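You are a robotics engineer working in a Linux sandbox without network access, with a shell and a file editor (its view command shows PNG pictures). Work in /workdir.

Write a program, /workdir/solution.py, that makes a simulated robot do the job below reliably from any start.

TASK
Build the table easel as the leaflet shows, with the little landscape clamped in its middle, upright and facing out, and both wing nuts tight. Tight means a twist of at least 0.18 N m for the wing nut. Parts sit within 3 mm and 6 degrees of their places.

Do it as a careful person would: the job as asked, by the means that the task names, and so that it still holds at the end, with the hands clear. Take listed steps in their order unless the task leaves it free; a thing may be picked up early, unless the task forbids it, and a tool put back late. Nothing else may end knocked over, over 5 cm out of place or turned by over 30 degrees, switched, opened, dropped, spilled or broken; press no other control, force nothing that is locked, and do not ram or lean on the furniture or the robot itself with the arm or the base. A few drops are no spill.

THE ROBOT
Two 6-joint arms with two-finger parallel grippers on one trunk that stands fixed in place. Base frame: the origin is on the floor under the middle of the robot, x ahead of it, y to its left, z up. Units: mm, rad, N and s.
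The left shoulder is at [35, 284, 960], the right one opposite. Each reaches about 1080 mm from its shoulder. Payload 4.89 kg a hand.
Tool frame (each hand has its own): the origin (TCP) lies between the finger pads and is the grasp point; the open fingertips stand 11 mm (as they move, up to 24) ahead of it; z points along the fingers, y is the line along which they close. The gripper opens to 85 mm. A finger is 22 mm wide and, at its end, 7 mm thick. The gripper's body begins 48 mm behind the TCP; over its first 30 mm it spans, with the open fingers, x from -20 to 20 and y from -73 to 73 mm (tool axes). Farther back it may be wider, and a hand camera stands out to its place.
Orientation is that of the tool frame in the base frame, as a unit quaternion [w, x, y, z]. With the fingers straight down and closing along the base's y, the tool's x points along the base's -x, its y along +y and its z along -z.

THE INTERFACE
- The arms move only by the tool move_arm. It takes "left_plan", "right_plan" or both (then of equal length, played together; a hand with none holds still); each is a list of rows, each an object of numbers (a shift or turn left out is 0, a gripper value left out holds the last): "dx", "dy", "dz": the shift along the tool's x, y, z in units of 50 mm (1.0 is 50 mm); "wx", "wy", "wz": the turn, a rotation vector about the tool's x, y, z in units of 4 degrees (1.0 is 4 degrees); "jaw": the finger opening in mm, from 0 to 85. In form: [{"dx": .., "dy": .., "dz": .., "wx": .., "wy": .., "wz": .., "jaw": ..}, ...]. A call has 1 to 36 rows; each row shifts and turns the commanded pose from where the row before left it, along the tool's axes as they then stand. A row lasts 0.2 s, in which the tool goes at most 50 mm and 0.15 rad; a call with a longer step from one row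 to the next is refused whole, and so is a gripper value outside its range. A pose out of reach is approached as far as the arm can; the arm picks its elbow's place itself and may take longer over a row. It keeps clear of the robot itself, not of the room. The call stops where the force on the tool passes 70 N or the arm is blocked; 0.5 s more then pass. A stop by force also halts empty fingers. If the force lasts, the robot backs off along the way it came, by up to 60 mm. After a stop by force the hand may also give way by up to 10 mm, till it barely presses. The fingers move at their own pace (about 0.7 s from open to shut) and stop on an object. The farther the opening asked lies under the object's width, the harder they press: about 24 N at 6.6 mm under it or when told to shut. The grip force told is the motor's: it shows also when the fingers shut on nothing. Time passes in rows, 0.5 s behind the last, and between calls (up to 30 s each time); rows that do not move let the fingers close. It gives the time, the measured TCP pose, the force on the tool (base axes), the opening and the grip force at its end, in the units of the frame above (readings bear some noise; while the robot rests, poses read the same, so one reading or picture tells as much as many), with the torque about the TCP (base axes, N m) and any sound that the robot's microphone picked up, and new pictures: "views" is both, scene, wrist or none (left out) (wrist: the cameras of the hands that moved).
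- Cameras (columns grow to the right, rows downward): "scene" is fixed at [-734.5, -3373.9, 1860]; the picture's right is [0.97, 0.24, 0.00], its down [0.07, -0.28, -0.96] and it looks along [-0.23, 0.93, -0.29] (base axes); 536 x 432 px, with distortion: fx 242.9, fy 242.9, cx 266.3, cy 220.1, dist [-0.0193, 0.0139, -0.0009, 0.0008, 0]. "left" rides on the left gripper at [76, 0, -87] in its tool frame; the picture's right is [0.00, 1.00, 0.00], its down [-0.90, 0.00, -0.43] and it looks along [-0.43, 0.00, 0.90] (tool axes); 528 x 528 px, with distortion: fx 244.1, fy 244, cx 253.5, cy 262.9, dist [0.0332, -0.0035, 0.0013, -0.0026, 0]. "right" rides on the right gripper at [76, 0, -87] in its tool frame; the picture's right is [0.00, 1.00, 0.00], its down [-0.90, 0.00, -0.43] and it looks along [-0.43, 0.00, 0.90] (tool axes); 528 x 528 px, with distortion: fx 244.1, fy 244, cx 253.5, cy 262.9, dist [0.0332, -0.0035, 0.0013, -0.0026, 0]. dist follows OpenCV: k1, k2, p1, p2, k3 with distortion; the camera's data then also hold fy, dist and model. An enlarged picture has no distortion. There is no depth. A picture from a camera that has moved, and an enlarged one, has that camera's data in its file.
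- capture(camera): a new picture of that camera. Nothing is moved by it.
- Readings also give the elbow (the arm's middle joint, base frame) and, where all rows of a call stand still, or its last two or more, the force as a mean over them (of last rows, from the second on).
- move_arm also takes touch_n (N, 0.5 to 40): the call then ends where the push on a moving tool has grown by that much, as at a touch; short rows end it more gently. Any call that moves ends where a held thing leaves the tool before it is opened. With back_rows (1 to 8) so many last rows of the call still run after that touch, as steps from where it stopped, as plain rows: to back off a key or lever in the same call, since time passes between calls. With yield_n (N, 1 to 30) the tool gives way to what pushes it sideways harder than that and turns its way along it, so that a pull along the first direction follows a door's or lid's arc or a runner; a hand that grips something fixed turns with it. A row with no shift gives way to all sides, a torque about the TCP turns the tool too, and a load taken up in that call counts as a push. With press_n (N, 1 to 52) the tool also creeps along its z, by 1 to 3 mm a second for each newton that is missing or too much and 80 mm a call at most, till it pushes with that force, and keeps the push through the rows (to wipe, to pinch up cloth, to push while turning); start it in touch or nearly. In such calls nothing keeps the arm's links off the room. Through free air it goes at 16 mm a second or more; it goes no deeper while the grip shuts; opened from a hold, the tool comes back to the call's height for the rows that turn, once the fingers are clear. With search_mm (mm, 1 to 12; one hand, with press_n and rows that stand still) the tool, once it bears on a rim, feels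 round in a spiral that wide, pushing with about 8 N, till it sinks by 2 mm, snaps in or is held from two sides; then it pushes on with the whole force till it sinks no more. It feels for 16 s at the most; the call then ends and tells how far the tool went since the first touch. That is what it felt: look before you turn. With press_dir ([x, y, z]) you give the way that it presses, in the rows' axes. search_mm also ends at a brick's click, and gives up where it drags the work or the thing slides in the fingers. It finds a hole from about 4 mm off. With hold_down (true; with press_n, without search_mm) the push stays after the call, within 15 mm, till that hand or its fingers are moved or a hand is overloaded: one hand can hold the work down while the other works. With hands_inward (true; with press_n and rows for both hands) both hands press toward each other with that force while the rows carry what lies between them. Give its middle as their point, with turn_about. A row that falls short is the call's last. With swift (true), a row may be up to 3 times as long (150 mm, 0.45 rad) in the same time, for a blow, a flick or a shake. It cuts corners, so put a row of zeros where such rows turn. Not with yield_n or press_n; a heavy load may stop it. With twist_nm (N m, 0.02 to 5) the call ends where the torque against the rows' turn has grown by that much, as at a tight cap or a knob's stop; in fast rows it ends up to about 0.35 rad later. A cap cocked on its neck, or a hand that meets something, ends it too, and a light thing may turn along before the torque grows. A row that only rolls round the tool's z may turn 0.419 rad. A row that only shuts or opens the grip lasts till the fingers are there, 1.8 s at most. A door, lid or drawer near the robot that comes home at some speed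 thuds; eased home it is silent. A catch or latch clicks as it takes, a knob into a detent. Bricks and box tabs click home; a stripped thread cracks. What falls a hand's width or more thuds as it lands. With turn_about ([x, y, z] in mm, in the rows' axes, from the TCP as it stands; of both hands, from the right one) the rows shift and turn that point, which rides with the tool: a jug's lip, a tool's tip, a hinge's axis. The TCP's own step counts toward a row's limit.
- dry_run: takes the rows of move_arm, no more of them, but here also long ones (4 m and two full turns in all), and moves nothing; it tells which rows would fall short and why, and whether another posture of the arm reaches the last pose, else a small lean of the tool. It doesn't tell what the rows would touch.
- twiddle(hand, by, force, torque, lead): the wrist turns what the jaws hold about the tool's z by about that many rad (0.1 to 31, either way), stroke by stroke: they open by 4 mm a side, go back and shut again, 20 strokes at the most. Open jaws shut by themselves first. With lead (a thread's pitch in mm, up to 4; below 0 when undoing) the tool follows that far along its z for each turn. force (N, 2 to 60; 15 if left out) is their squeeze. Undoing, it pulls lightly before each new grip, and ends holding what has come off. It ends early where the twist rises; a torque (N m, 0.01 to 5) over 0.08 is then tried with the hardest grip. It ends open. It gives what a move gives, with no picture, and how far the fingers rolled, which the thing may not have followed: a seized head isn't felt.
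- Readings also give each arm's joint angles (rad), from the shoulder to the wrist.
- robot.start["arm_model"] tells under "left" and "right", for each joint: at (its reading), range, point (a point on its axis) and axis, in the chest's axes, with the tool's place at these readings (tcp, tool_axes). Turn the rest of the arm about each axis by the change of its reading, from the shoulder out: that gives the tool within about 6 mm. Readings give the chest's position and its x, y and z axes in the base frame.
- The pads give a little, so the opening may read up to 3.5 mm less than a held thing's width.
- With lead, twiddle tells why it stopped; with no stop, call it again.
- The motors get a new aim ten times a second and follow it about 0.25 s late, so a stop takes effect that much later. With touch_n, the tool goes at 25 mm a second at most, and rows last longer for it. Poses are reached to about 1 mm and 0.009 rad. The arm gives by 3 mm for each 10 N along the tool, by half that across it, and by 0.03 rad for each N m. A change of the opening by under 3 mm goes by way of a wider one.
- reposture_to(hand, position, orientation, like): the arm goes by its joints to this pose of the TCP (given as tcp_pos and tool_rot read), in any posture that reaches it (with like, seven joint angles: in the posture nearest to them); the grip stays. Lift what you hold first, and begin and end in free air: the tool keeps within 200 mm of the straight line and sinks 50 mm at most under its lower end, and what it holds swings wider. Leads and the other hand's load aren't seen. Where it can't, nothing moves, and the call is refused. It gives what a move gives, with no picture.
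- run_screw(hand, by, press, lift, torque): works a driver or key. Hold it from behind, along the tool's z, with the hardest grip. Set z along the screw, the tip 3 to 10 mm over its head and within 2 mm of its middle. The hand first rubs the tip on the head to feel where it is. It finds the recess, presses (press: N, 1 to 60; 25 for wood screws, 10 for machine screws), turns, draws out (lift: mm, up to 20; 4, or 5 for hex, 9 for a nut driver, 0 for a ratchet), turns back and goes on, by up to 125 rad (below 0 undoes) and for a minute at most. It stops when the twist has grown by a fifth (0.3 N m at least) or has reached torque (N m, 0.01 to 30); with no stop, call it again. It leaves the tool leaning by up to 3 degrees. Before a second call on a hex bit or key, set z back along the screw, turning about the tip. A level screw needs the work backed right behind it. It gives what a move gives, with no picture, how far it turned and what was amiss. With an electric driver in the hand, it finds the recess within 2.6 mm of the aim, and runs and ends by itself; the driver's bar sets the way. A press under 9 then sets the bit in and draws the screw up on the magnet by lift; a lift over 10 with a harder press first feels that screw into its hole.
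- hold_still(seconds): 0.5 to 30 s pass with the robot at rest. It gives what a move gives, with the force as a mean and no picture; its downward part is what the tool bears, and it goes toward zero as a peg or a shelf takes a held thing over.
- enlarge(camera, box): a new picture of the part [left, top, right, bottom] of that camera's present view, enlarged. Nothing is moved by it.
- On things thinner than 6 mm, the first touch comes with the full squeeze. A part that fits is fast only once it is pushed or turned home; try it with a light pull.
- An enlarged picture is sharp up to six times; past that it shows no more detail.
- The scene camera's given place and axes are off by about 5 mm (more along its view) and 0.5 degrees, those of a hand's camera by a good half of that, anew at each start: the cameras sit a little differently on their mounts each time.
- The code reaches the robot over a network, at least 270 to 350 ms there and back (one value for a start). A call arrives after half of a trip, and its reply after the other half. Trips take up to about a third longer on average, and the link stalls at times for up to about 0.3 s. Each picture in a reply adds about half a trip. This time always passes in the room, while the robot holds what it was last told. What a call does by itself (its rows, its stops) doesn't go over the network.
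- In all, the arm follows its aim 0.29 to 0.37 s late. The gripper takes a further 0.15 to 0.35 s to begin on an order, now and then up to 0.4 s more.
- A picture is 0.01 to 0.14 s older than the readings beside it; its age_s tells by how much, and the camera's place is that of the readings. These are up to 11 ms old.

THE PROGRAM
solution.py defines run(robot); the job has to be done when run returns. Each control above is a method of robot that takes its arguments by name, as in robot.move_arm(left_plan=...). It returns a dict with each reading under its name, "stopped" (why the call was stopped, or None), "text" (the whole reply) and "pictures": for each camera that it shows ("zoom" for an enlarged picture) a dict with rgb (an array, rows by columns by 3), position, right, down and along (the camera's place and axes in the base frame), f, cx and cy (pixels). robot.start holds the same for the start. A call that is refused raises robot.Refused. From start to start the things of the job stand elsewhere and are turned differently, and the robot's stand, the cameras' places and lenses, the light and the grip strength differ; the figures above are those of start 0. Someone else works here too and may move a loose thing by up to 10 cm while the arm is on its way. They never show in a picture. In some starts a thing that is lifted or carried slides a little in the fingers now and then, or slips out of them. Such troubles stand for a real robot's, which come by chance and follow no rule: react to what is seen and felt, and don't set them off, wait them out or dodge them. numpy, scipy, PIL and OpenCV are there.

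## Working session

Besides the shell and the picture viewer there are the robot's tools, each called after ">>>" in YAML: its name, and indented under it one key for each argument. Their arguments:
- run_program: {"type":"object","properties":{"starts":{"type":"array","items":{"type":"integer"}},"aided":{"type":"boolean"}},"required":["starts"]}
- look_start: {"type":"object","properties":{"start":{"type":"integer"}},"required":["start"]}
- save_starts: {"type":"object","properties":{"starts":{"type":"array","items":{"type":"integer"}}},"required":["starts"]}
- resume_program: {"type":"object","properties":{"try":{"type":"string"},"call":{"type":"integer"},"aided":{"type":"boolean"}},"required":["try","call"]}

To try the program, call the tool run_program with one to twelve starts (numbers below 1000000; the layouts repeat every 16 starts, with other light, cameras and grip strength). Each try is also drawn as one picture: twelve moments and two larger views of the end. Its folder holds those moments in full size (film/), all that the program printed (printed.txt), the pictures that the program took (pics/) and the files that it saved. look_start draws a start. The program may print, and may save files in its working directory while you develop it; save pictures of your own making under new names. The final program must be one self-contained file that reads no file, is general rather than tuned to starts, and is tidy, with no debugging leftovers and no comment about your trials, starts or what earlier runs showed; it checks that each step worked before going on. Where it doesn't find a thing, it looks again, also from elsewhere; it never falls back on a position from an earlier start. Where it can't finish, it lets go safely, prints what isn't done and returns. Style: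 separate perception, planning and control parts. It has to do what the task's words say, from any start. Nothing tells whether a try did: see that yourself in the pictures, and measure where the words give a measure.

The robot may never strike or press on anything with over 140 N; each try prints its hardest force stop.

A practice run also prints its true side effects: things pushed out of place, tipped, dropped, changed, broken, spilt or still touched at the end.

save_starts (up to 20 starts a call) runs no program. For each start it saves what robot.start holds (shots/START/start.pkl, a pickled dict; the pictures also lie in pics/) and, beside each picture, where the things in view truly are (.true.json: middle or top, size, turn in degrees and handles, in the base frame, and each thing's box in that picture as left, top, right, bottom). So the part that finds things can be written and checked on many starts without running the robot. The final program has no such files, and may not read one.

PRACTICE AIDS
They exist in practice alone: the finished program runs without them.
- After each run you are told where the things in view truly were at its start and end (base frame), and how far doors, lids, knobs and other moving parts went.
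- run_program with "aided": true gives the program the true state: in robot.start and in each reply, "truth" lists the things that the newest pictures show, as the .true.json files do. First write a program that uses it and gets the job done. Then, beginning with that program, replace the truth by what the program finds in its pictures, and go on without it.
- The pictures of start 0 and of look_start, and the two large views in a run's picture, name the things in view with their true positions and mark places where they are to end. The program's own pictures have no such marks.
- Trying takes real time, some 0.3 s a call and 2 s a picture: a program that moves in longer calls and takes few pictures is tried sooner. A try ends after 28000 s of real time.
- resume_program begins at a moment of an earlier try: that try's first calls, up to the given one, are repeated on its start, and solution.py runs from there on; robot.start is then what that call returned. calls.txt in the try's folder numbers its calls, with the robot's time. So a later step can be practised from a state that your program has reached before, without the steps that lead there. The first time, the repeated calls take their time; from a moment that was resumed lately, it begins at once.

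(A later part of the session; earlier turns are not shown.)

>>> run_program:
  starts: [1016,1017,1018,1019,1020,1021,1022,1023,1024,1025,1026,1027]

```text
start 1016: the program ran to its end; ended at 751 s after 279 calls; force stops 0; side effects: none; picture: runs/054_start1016/film.png
truly, at the start (base frame, mm): easel base middle [524.0, -506.0, 741.0], turned -91.0 degrees; easel upright middle [448.0, -367.0, 727.0], turned -90.0 degrees; easel upright middle [481.0, -297.0, 727.0], turned -99.0 degrees; dark easel ledge middle [325.0, -508.0, 735.0], turned 108.0 degrees; little landscape middle [578.0, -719.0, 791.0], turned -89.0 degrees; pale easel clamp middle [474.0, -724.0, 732.0], turned 87.0 degrees; head rail middle [376.0, -763.0, 727.0], turned -99.0 degrees; wing nut middle [316.0, -820.0, 729.0], turned 18.0 degrees; wing nut middle [302.0, -720.0, 729.0], turned 124.0 degrees; brass thumb nut middle [339.0, -936.0, 735.0], turned -90.0 degrees; brass thumb nut middle [339.0, -883.0, 735.0], turned -90.0 degrees; fibre washer middle [339.0, -988.0, 739.0], turned -90.0 degrees; fittings board middle [339.0, -963.0, 728.0], turned -90.0 degrees; fibre washer middle [339.0, -1038.0, 739.0], turned -90.0 degrees; orange oil study middle [436.0, -978.0, 776.0], turned -90.0 degrees; green oil study middle [472.0, -978.0, 776.0], turned -90.0 degrees
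truly, at the end (base frame, mm): easel base middle [521.0, -513.0, 741.0], turned -90.0 degrees; easel upright middle [521.0, -458.0, 859.0], turned -90.0 degrees; easel upright middle [521.0, -567.0, 859.0], turned -90.0 degrees; dark easel ledge middle [512.0, -513.0, 797.0], turned -90.0 degrees; little landscape middle [501.0, -512.0, 863.0], turned -90.0 degrees; pale easel clamp middle [510.0, -513.0, 933.0], turned -90.0 degrees; head rail middle [520.0, -513.0, 978.0], turned 91.0 degrees; wing nut middle [520.0, -458.0, 994.0], turned -90.0 degrees; wing nut middle [521.0, -567.0, 994.0], turned -92.0 degrees
the rail slipped out of the fingers
The easel is built.

start 1017: the program ran to its end; ended at 741 s after 276 calls; force stops 0; side effects: none; picture: runs/054_start1017/film.png
truly, at the start (base frame, mm): easel base middle [682.0, 34.0, 741.0], turned 31.0 degrees; easel upright middle [520.0, 90.0, 727.0], turned -42.0 degrees; easel upright middle [493.0, 147.0, 727.0], turned -44.0 degrees; dark easel ledge middle [545.0, -105.0, 735.0], turned -42.0 degrees; little landscape middle [934.0, -91.0, 791.0], turned -39.0 degrees; pale easel clamp middle [860.0, -176.0, 732.0], turned 126.0 degrees; head rail middle [780.0, -218.0, 727.0], turned -47.0 degrees; wing nut middle [719.0, -319.0, 729.0], turned -54.0 degrees; wing nut middle [652.0, -208.0, 729.0], turned 111.0 degrees; brass thumb nut middle [829.0, -349.0, 735.0], turned -45.0 degrees; leaflet middle [874.0, 175.0, 853.0], turned -45.0 degrees; brass thumb nut middle [866.0, -386.0, 735.0], turned -45.0 degrees; fittings board middle [885.0, -406.0, 728.0], turned -45.0 degrees; fibre washer middle [903.0, -423.0, 739.0], turned -45.0 degrees; orange oil study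 middle [965.0, -348.0, 776.0], turned -45.0 degrees; fibre washer middle [939.0, -459.0, 739.0], turned -45.0 degrees
truly, at the end (base frame, mm): easel base middle [682.0, 35.0, 741.0], turned 30.0 degrees; easel upright middle [729.0, 63.0, 859.0], turned 30.0 degrees; easel upright middle [634.0, 8.0, 859.0], turned 30.0 degrees; dark easel ledge middle [678.0, 43.0, 797.0], turned -150.0 degrees; little landscape middle [670.0, 52.0, 863.0], turned -150.0 degrees; pale easel clamp middle [676.0, 45.0, 933.0], turned -150.0 degrees; head rail middle [682.0, 35.0, 978.0], turned 30.0 degrees; wing nut middle [729.0, 63.0, 994.0], turned 148.0 degrees; wing nut middle [635.0, 8.0, 994.0], turned -26.0 degrees
The easel is built.

start 1018: the program ran to its end; ended at 854 s after 312 calls; force stops 0; side effects: none; picture: runs/054_start1018/film.png
truly, at the start (base frame, mm): easel base middle [691.0, 38.0, 741.0], turned -36.0 degrees; easel upright middle [544.0, 121.0, 727.0], turned -46.0 degrees; easel upright middle [544.0, 223.0, 727.0], turned -41.0 degrees; dark easel ledge middle [555.0, -95.0, 735.0], turned 140.0 degrees; little landscape middle [930.0, -62.0, 791.0], turned -38.0 degrees; pale easel clamp middle [812.0, -142.0, 732.0], turned -45.0 degrees; head rail middle [777.0, -249.0, 727.0], turned -65.0 degrees; wing nut middle [835.0, -65.0, 729.0], turned -88.0 degrees; wing nut middle [656.0, -247.0, 729.0], turned 67.0 degrees; leaflet middle [904.0, 210.0, 853.0], turned -42.0 degrees; brass thumb nut middle [829.0, -349.0, 735.0], turned -45.0 degrees; brass thumb nut middle [866.0, -387.0, 735.0], turned -45.0 degrees; fittings board middle [885.0, -406.0, 728.0], turned -45.0 degrees; fibre washer middle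 [903.0, -424.0, 739.0], turned -45.0 degrees; orange oil study middle [965.0, -348.0, 776.0], turned -45.0 degrees; canvas holder middle [930.0, -62.0, 730.0], turned -38.0 degrees
truly, at the end (base frame, mm): easel base middle [693.0, 36.0, 741.0], turned -36.0 degrees; easel upright middle [649.0, 68.0, 859.0], turned -36.0 degrees; easel upright middle [737.0, 4.0, 859.0], turned 144.0 degrees; dark easel ledge middle [688.0, 29.0, 797.0], turned -36.0 degrees; little landscape middle [680.0, 21.0, 863.0], turned -36.0 degrees; pale easel clamp middle [687.0, 27.0, 933.0], turned -36.0 degrees; head rail middle [692.0, 36.0, 978.0], turned 144.0 degrees; wing nut middle [649.0, 68.0, 994.0], turned -144.0 degrees; wing nut middle [737.0, 4.0, 994.0], turned -40.0 degrees
The easel is built.

start 1019: the program ran to its end; ended at 931 s after 352 calls; force stops 0; side effects: none; picture: runs/054_start1019/film.png
truly, at the start (base frame, mm): easel base middle [449.0, -446.0, 741.0], turned -88.0 degrees; easel upright middle [401.0, -296.0, 727.0], turned -89.0 degrees; easel upright middle [460.0, -232.0, 727.0], turned -89.0 degrees; dark easel ledge middle [245.0, -440.0, 735.0], turned -88.0 degrees; little landscape middle [596.0, -621.0, 791.0], turned -80.0 degrees; pale easel clamp middle [458.0, -716.0, 732.0], turned -76.0 degrees; head rail middle [317.0, -714.0, 727.0], turned -104.0 degrees; wing nut middle [319.0, -595.0, 729.0], turned 161.0 degrees; wing nut middle [231.0, -733.0, 729.0], turned 144.0 degrees; fibre washer middle [289.0, -938.0, 739.0], turned -90.0 degrees; brass thumb nut middle [289.0, -886.0, 735.0], turned -90.0 degrees; orange oil study middle [386.0, -928.0, 776.0], turned -90.0 degrees; fibre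 washer middle [289.0, -988.0, 739.0], turned -90.0 degrees; brass thumb nut middle [289.0, -833.0, 735.0], turned -90.0 degrees; fittings board middle [289.0, -913.0, 728.0], turned -90.0 degrees; green oil study middle [422.0, -928.0, 776.0], turned -90.0 degrees
truly, at the end (base frame, mm): easel base middle [449.0, -447.0, 741.0], turned -88.0 degrees; easel upright middle [450.0, -502.0, 859.0], turned 92.0 degrees; easel upright middle [447.0, -393.0, 859.0], turned -88.0 degrees; dark easel ledge middle [440.0, -448.0, 797.0], turned -88.0 degrees; little landscape middle [428.0, -450.0, 863.0], turned -88.0 degrees; pale easel clamp middle [438.0, -448.0, 933.0], turned -88.0 degrees; head rail middle [448.0, -447.0, 978.0], turned 92.0 degrees; wing nut middle [449.0, -502.0, 994.0], turned -152.0 degrees; wing nut middle [446.0, -393.0, 994.0], turned -88.0 degrees
the rail slipped out of the fingers
The easel is built.

start 1020: the program ran to its end; ended at 940 s after 347 calls; force stops 0; side effects: none; picture: runs/054_start1020/film.png
truly, at the start (base frame, mm): easel base middle [687.0, 57.0, 741.0], turned -41.0 degrees; easel upright middle [544.0, 123.0, 727.0], turned -44.0 degrees; easel upright middle [553.0, 218.0, 727.0], turned -46.0 degrees; dark easel ledge middle [589.0, -88.0, 735.0], turned -40.0 degrees; little landscape middle [955.0, -35.0, 791.0], turned -48.0 degrees; pale easel clamp middle [867.0, -150.0, 732.0], turned -48.0 degrees; head rail middle [762.0, -221.0, 727.0], turned -42.0 degrees; wing nut middle [734.0, -307.0, 729.0], turned -133.0 degrees; wing nut middle [845.0, -39.0, 729.0], turned -38.0 degrees; leaflet middle [914.0, 223.0, 853.0], turned -47.0 degrees; brass thumb nut middle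 [829.0, -349.0, 735.0], turned -45.0 degrees; brass thumb nut middle [866.0, -387.0, 735.0], turned -45.0 degrees
truly, at the end (base frame, mm): easel base middle [685.0, 58.0, 741.0], turned -41.0 degrees; easel upright middle [644.0, 94.0, 859.0], turned 139.0 degrees; easel upright middle [727.0, 22.0, 859.0], turned 139.0 degrees; dark easel ledge middle [680.0, 52.0, 797.0], turned -41.0 degrees; little landscape middle [672.0, 43.0, 863.0], turned -41.0 degrees; pale easel clamp middle [678.0, 50.0, 933.0], turned -41.0 degrees; head rail middle [686.0, 57.0, 978.0], turned 139.0 degrees; wing nut middle [726.0, 22.0, 994.0], turned 136.0 degrees; wing nut middle [644.0, 94.0, 994.0], turned 110.0 degrees
The easel is built.

start 1021: the program ran to its end; ended at 797 s after 303 calls; force stops 0; side effects: none; picture: runs/054_start1021/film.png
truly, at the start (base frame, mm): easel base middle [706.0, 46.0, 741.0], turned 32.0 degrees; easel upright middle [560.0, 125.0, 727.0], turned -43.0 degrees; easel upright middle [445.0, 139.0, 727.0], turned -46.0 degrees; dark easel ledge middle [582.0, -123.0, 735.0], turned -41.0 degrees; little landscape middle [942.0, -65.0, 791.0], turned -33.0 degrees; pale easel clamp middle [825.0, -162.0, 732.0], turned -46.0 degrees; head rail middle [745.0, -244.0, 727.0], turned -49.0 degrees; wing nut middle [704.0, -284.0, 729.0], turned -158.0 degrees; wing nut middle [751.0, -368.0, 729.0], turned -27.0 degrees; brass thumb nut middle [829.0, -349.0, 735.0], turned -45.0 degrees; brass thumb nut middle [866.0, -386.0, 735.0], turned -45.0 degrees; fittings board middle [885.0, -406.0, 728.0], turned -45.0 degrees; fibre washer middle [903.0, -423.0, 739.0], turned -45.0 degrees; orange oil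 study middle [965.0, -348.0, 776.0], turned -45.0 degrees; fibre washer middle [939.0, -459.0, 739.0], turned -45.0 degrees; green oil study middle [990.0, -322.0, 776.0], turned -45.0 degrees
truly, at the end (base frame, mm): easel base middle [710.0, 46.0, 741.0], turned 31.0 degrees; easel upright middle [663.0, 19.0, 859.0], turned 31.0 degrees; easel upright middle [757.0, 75.0, 859.0], turned 31.0 degrees; dark easel ledge middle [706.0, 54.0, 797.0], turned -149.0 degrees; little landscape middle [700.0, 64.0, 863.0], turned -149.0 degrees; pale easel clamp middle [704.0, 56.0, 933.0], turned -149.0 degrees; head rail middle [710.0, 47.0, 978.0], turned 31.0 degrees; wing nut middle [756.0, 76.0, 994.0], turned -34.0 degrees; wing nut middle [663.0, 20.0, 994.0], turned 148.0 degrees
The easel is built.

start 1022: the program ran to its end; ended at 770 s after 295 calls; force stops 0; side effects: none; picture: runs/054_start1022/film.png
truly, at the start (base frame, mm): easel base middle [425.0, -508.0, 741.0], turned 104.0 degrees; easel upright middle [370.0, -347.0, 727.0], turned -90.0 degrees; easel upright middle [315.0, -295.0, 727.0], turned -91.0 degrees; dark easel ledge middle [262.0, -606.0, 735.0], turned -90.0 degrees; little landscape middle [484.0, -735.0, 791.0], turned -90.0 degrees; pale easel clamp middle [365.0, -787.0, 732.0], turned -116.0 degrees; wing nut middle [188.0, -663.0, 729.0], turned 102.0 degrees; wing nut middle [182.0, -767.0, 729.0], turned -65.0 degrees; brass thumb nut middle [239.0, -936.0, 735.0], turned -90.0 degrees; brass thumb nut middle [239.0, -883.0, 735.0], turned -90.0 degrees; orange oil study middle [336.0, -978.0, 776.0], turned -90.0 degrees; fibre washer middle [239.0, -988.0, 739.0], turned -90.0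 degrees; fittings board middle [239.0, -963.0, 728.0], turned -90.0 degrees; green oil study middle [372.0, -978.0, 776.0], turned -90.0 degrees; fibre washer middle [239.0, -1038.0, 739.0], turned -90.0 degrees; purple oil study middle [408.0, -978.0, 776.0], turned -90.0 degrees
truly, at the end (base frame, mm): easel base middle [427.0, -504.0, 741.0], turned 101.0 degrees; easel upright middle [437.0, -557.0, 859.0], turned 101.0 degrees; easel upright middle [416.0, -450.0, 859.0], turned 101.0 degrees; dark easel ledge middle [418.0, -506.0, 797.0], turned -79.0 degrees; little landscape middle [407.0, -508.0, 863.0], turned -79.0 degrees; pale easel clamp middle [416.0, -506.0, 933.0], turned -79.0 degrees; head rail middle [427.0, -504.0, 978.0], turned -79.0 degrees; wing nut middle [415.0, -451.0, 994.0], turned -72.0 degrees; wing nut middle [437.0, -557.0, 994.0], turned 68.0 degrees
the nut slipped out of the fingers
The easel is built.

start 1023: the program ran to its end; ended at 808 s after 311 calls; force stops 0; side effects: none; picture: runs/054_start1023/film.png
truly, at the start (base frame, mm): easel base middle [476.0, -500.0, 741.0], turned -90.0 degrees; easel upright middle [415.0, -353.0, 727.0], turned -88.0 degrees; easel upright middle [402.0, -277.0, 727.0], turned -87.0 degrees; dark easel ledge middle [283.0, -529.0, 735.0], turned -69.0 degrees; little landscape middle [568.0, -762.0, 791.0], turned -81.0 degrees; pale easel clamp middle [457.0, -715.0, 732.0], turned -116.0 degrees; head rail middle [237.0, -752.0, 727.0], turned 79.0 degrees; wing nut middle [335.0, -742.0, 729.0], turned -59.0 degrees; wing nut middle [426.0, -839.0, 729.0], turned -103.0 degrees; brass thumb nut middle [289.0, -936.0, 735.0], turned -90.0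 degrees; brass thumb nut middle [289.0, -883.0, 735.0], turned -90.0 degrees; fibre washer middle [289.0, -988.0, 739.0], turned -90.0 degrees; orange oil study middle [386.0, -978.0, 776.0], turned -90.0 degrees; fittings board middle [289.0, -963.0, 728.0], turned -90.0 degrees; fibre washer middle [289.0, -1038.0, 739.0], turned -90.0 degrees; green oil study middle [422.0, -978.0, 776.0], turned -90.0 degrees
truly, at the end (base frame, mm): easel base middle [473.0, -499.0, 741.0], turned -91.0 degrees; easel upright middle [472.0, -554.0, 859.0], turned 89.0 degrees; easel upright middle [474.0, -445.0, 859.0], turned 89.0 degrees; dark easel ledge middle [464.0, -499.0, 797.0], turned -91.0 degrees; little landscape middle [453.0, -499.0, 863.0], turned -91.0 degrees; pale easel clamp middle [463.0, -499.0, 933.0], turned -91.0 degrees; head rail middle [473.0, -500.0, 978.0], turned -90.0 degrees; wing nut middle [474.0, -445.0, 994.0], turned 89.0 degrees; wing nut middle [472.0, -554.0, 994.0], turned -175.0 degrees
The easel is built.

start 1024: the program ran to its end; ended at 734 s after 284 calls; force stops 0; side effects: none; picture: runs/054_start1024/film.png
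truly, at the start (base frame, mm): easel base middle [694.0, 40.0, 741.0], turned -40.0 degrees; easel upright middle [537.0, 113.0, 727.0], turned -49.0 degrees; easel upright middle [448.0, 138.0, 727.0], turned -44.0 degrees; dark easel ledge middle [562.0, -71.0, 735.0], turned -30.0 degrees; little landscape middle [897.0, -71.0, 791.0], turned -56.0 degrees; pale easel clamp middle [802.0, -156.0, 732.0], turned -43.0 degrees; head rail middle [703.0, -225.0, 727.0], turned -51.0 degrees; wing nut middle [898.0, -263.0, 729.0], turned 57.0 degrees; wing nut middle [902.0, -197.0, 729.0], turned 46.0 degrees; leaflet middle [886.0, 231.0, 853.0], turned -47.0 degrees; brass thumb nut middle [829.0, -349.0, 735.0], turned -45.0 degrees; brass thumb nut middle [866.0, -386.0, 735.0], turned -45.0 degrees; fittings board middle [885.0, -406.0, 728.0], turned -45.0 degrees; fibre washer middle [903.0, -423.0, 739.0], turned -45.0 degrees; orange oil study middle [965.0, -348.0, 776.0], turned -45.0 degrees
truly, at the end (base frame, mm): easel base middle [693.0, 36.0, 741.0], turned -40.0 degrees; easel upright middle [650.0, 71.0, 859.0], turned -40.0 degrees; easel upright middle [734.0, 1.0, 859.0], turned -40.0 degrees; dark easel ledge middle [687.0, 30.0, 797.0], turned -40.0 degrees; little landscape middle [678.0, 22.0, 863.0], turned -40.0 degrees; pale easel clamp middle [686.0, 28.0, 933.0], turned -40.0 degrees; head rail middle [691.0, 36.0, 978.0], turned 140.0 degrees; wing nut middle [734.0, 1.0, 994.0], turned 148.0 degrees; wing nut middle [650.0, 71.0, 994.0], turned 140.0 degrees
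The easel is built.

start 1025: the program ran to its end; ended at 766 s after 287 calls; force stops 0; side effects: none; picture: runs/054_start1025/film.png
truly, at the start (base frame, mm): easel base middle [667.0, 28.0, 741.0], turned -50.0 degrees; easel upright middle [521.0, 99.0, 727.0], turned -44.0 degrees; easel upright middle [504.0, 183.0, 727.0], turned -41.0 degrees; dark easel ledge middle [562.0, -115.0, 735.0], turned -48.0 degrees; little landscape middle [864.0, -86.0, 791.0], turned -42.0 degrees; pale easel clamp middle [847.0, -191.0, 732.0], turned -47.0 degrees; head rail middle [748.0, -216.0, 727.0], turned -44.0 degrees; wing nut middle [827.0, 75.0, 729.0], turned 33.0 degrees; wing nut middle [694.0, -271.0, 729.0], turned 174.0 degrees; leaflet middle [896.0, 240.0, 853.0], turned -39.0 degrees; brass thumb nut middle [829.0, -349.0, 735.0], turned -45.0 degrees
truly, at the end (base frame, mm): easel base middle [670.0, 27.0, 741.0], turned -51.0 degrees; easel upright middle [635.0, 70.0, 859.0], turned -51.0 degrees; easel upright middle [704.0, -15.0, 859.0], turned -51.0 degrees; dark easel ledge middle [663.0, 22.0, 797.0], turned -51.0 degrees; little landscape middle [655.0, 14.0, 863.0], turned -51.0 degrees; pale easel clamp middle [661.0, 21.0, 933.0], turned -51.0 degrees; head rail middle [670.0, 28.0, 978.0], turned 129.0 degrees; wing nut middle [704.0, -14.0, 994.0], turned 121.0 degrees; wing nut middle [635.0, 70.0, 994.0], turned -22.0 degrees
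The easel is built.

start 1026: the program ran to its end; ended at 926 s after 342 calls; force stops 0; side effects: none; picture: runs/054_start1026/film.png
truly, at the start (base frame, mm): easel base middle [497.0, -467.0, 741.0], turned -89.0 degrees; easel upright middle [374.0, -327.0, 727.0], turned -89.0 degrees; easel upright middle [409.0, -229.0, 727.0], turned -85.0 degrees; dark easel ledge middle [338.0, -489.0, 735.0], turned -96.0 degrees; little landscape middle [541.0, -680.0, 791.0], turned -86.0 degrees; pale easel clamp middle [424.0, -675.0, 732.0], turned -90.0 degrees; head rail middle [304.0, -670.0, 727.0], turned 158.0 degrees; wing nut middle [294.0, -754.0, 729.0], turned 170.0 degrees; wing nut middle [471.0, -790.0, 729.0], turned -48.0 degrees; fibre washer middle [289.0, -938.0, 739.0], turned -90.0 degrees; brass thumb nut middle [289.0, -886.0, 735.0], turned -90.0 degrees; fibre washer middle [289.0, -988.0, 739.0], turned -90.0 degrees; orange oil study middle [386.0, -928.0, 776.0], turned -90.0 degrees; brass thumb nut middle [289.0, -833.0, 735.0], turned -90.0 degrees; fittings board middle [289.0, -913.0, 728.0], turned -90.0 degrees; green oil study middle [422.0, -928.0, 776.0], turned -90.0 degrees
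truly, at the end (base frame, mm): easel base middle [496.0, -468.0, 741.0], turned -89.0 degrees; easel upright middle [497.0, -522.0, 859.0], turned 91.0 degrees; easel upright middle [494.0, -413.0, 859.0], turned -88.0 degrees; dark easel ledge middle [487.0, -468.0, 797.0], turned -89.0 degrees; little landscape middle [476.0, -469.0, 863.0], turned -89.0 degrees; pale easel clamp middle [485.0, -468.0, 933.0], turned -89.0 degrees; head rail middle [494.0, -468.0, 978.0], turned -89.0 degrees; wing nut middle [494.0, -413.0, 994.0], turned 82.0 degrees; wing nut middle [496.0, -522.0, 994.0], turned -152.0 degrees
the canvas slipped out of the fingers
the clamp slipped out of the fingers
The easel is built.

start 1027: the program ran to its end; ended at 785 s after 286 calls; force stops 0; side effects: none; picture: runs/054_start1027/film.png
truly, at the start (base frame, mm): easel base middle [541.0, -512.0, 741.0], turned 94.0 degrees; easel upright middle [406.0, -341.0, 727.0], turned -90.0 degrees; easel upright middle [364.0, -264.0, 727.0], turned -87.0 degrees; dark easel ledge middle [341.0, -492.0, 735.0], turned -100.0 degrees; little landscape middle [547.0, -777.0, 791.0], turned -72.0 degrees; pale easel clamp middle [437.0, -741.0, 732.0], turned -93.0 degrees; head rail middle [311.0, -695.0, 727.0], turned 86.0 degrees; wing nut middle [248.0, -798.0, 729.0], turned 80.0 degrees; wing nut middle [371.0, -705.0, 729.0], turned 122.0 degrees; brass thumb nut middle [289.0, -936.0, 735.0], turned -90.0 degrees; brass thumb nut middle [289.0, -883.0, 735.0], turned -90.0 degrees; fibre washer middle [289.0, -988.0, 739.0], turned -90.0 degrees; orange oil study middle [386.0, -978.0, 776.0], turned -90.0 degrees; fittings board middle [289.0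, -963.0, 728.0], turned -90.0 degrees; fibre washer middle [289.0, -1038.0, 739.0], turned -90.0 degrees; green oil study middle [422.0, -978.0, 776.0], turned -90.0 degrees
truly, at the end (base frame, mm): easel base middle [549.0, -513.0, 741.0], turned 86.0 degrees; easel upright middle [553.0, -459.0, 859.0], turned -94.0 degrees; easel upright middle [546.0, -568.0, 859.0], turned 86.0 degrees; dark easel ledge middle [541.0, -513.0, 797.0], turned -94.0 degrees; little landscape middle [529.0, -512.0, 863.0], turned -94.0 degrees; pale easel clamp middle [539.0, -512.0, 933.0], turned -94.0 degrees; head rail middle [549.0, -513.0, 978.0], turned -93.0 degrees; wing nut middle [546.0, -567.0, 994.0], turned -136.0 degrees; wing nut middle [553.0, -459.0, 994.0], turned -113.0 degrees
The easel is built.
```

```bash
cd /workdir; cp solution.py solution_054.py; cp -r src src_054; ls runs/054_start1027 runs/054_start1027/film; cat runs/054_start1027/printed.txt; grep -n "def face_out" -A14 src/d_scene.py
```

```text
runs/054_start1027:
calls.txt
film
film.png
pics
printed.txt
solution.py

runs/054_start1027/film:
00_0s.png
01_26s.png
02_52s.png
03_103s.png
04_146s.png
05_189s.png
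06_264s.png
07_344s.png
08_427s.png
09_536s.png
10_664s.png
11_785s.png
The easel is built.
83:    def face_out(self):
84-        """The base is the same both ways round: call the side toward the robot and away from the leaflet its front."""
85-        if self.base.pose[:2, 1] @ (self.leaflet.pose[:2, 1] + unit(self.base.pose[:2, 3])) < 0:
86-            self.base.pose = self.base.pose @ turn("z", 180)
87-
88-    def open_seats(self, kind):
89-        taken = [thing.seat[:3, 3] for thing in self.of_kind(kind) if thing.seat is not None]
90-        return [seat for seat in SEATS[kind] if not any(np.allclose(seat[:3, 3], spot) for spot in taken)]
91-
92-    def seat_pose(self, kind, seat, spot):
93-        """Where a seat is, going by the parts that bear it, and of the two studs by that nearer to the spot."""
94-        if kind == "upright":
95-            return self.base.pose @ seat
96-        if kind == "canvas":
97-            ledge = self.of_kind("ledge")[0]
```

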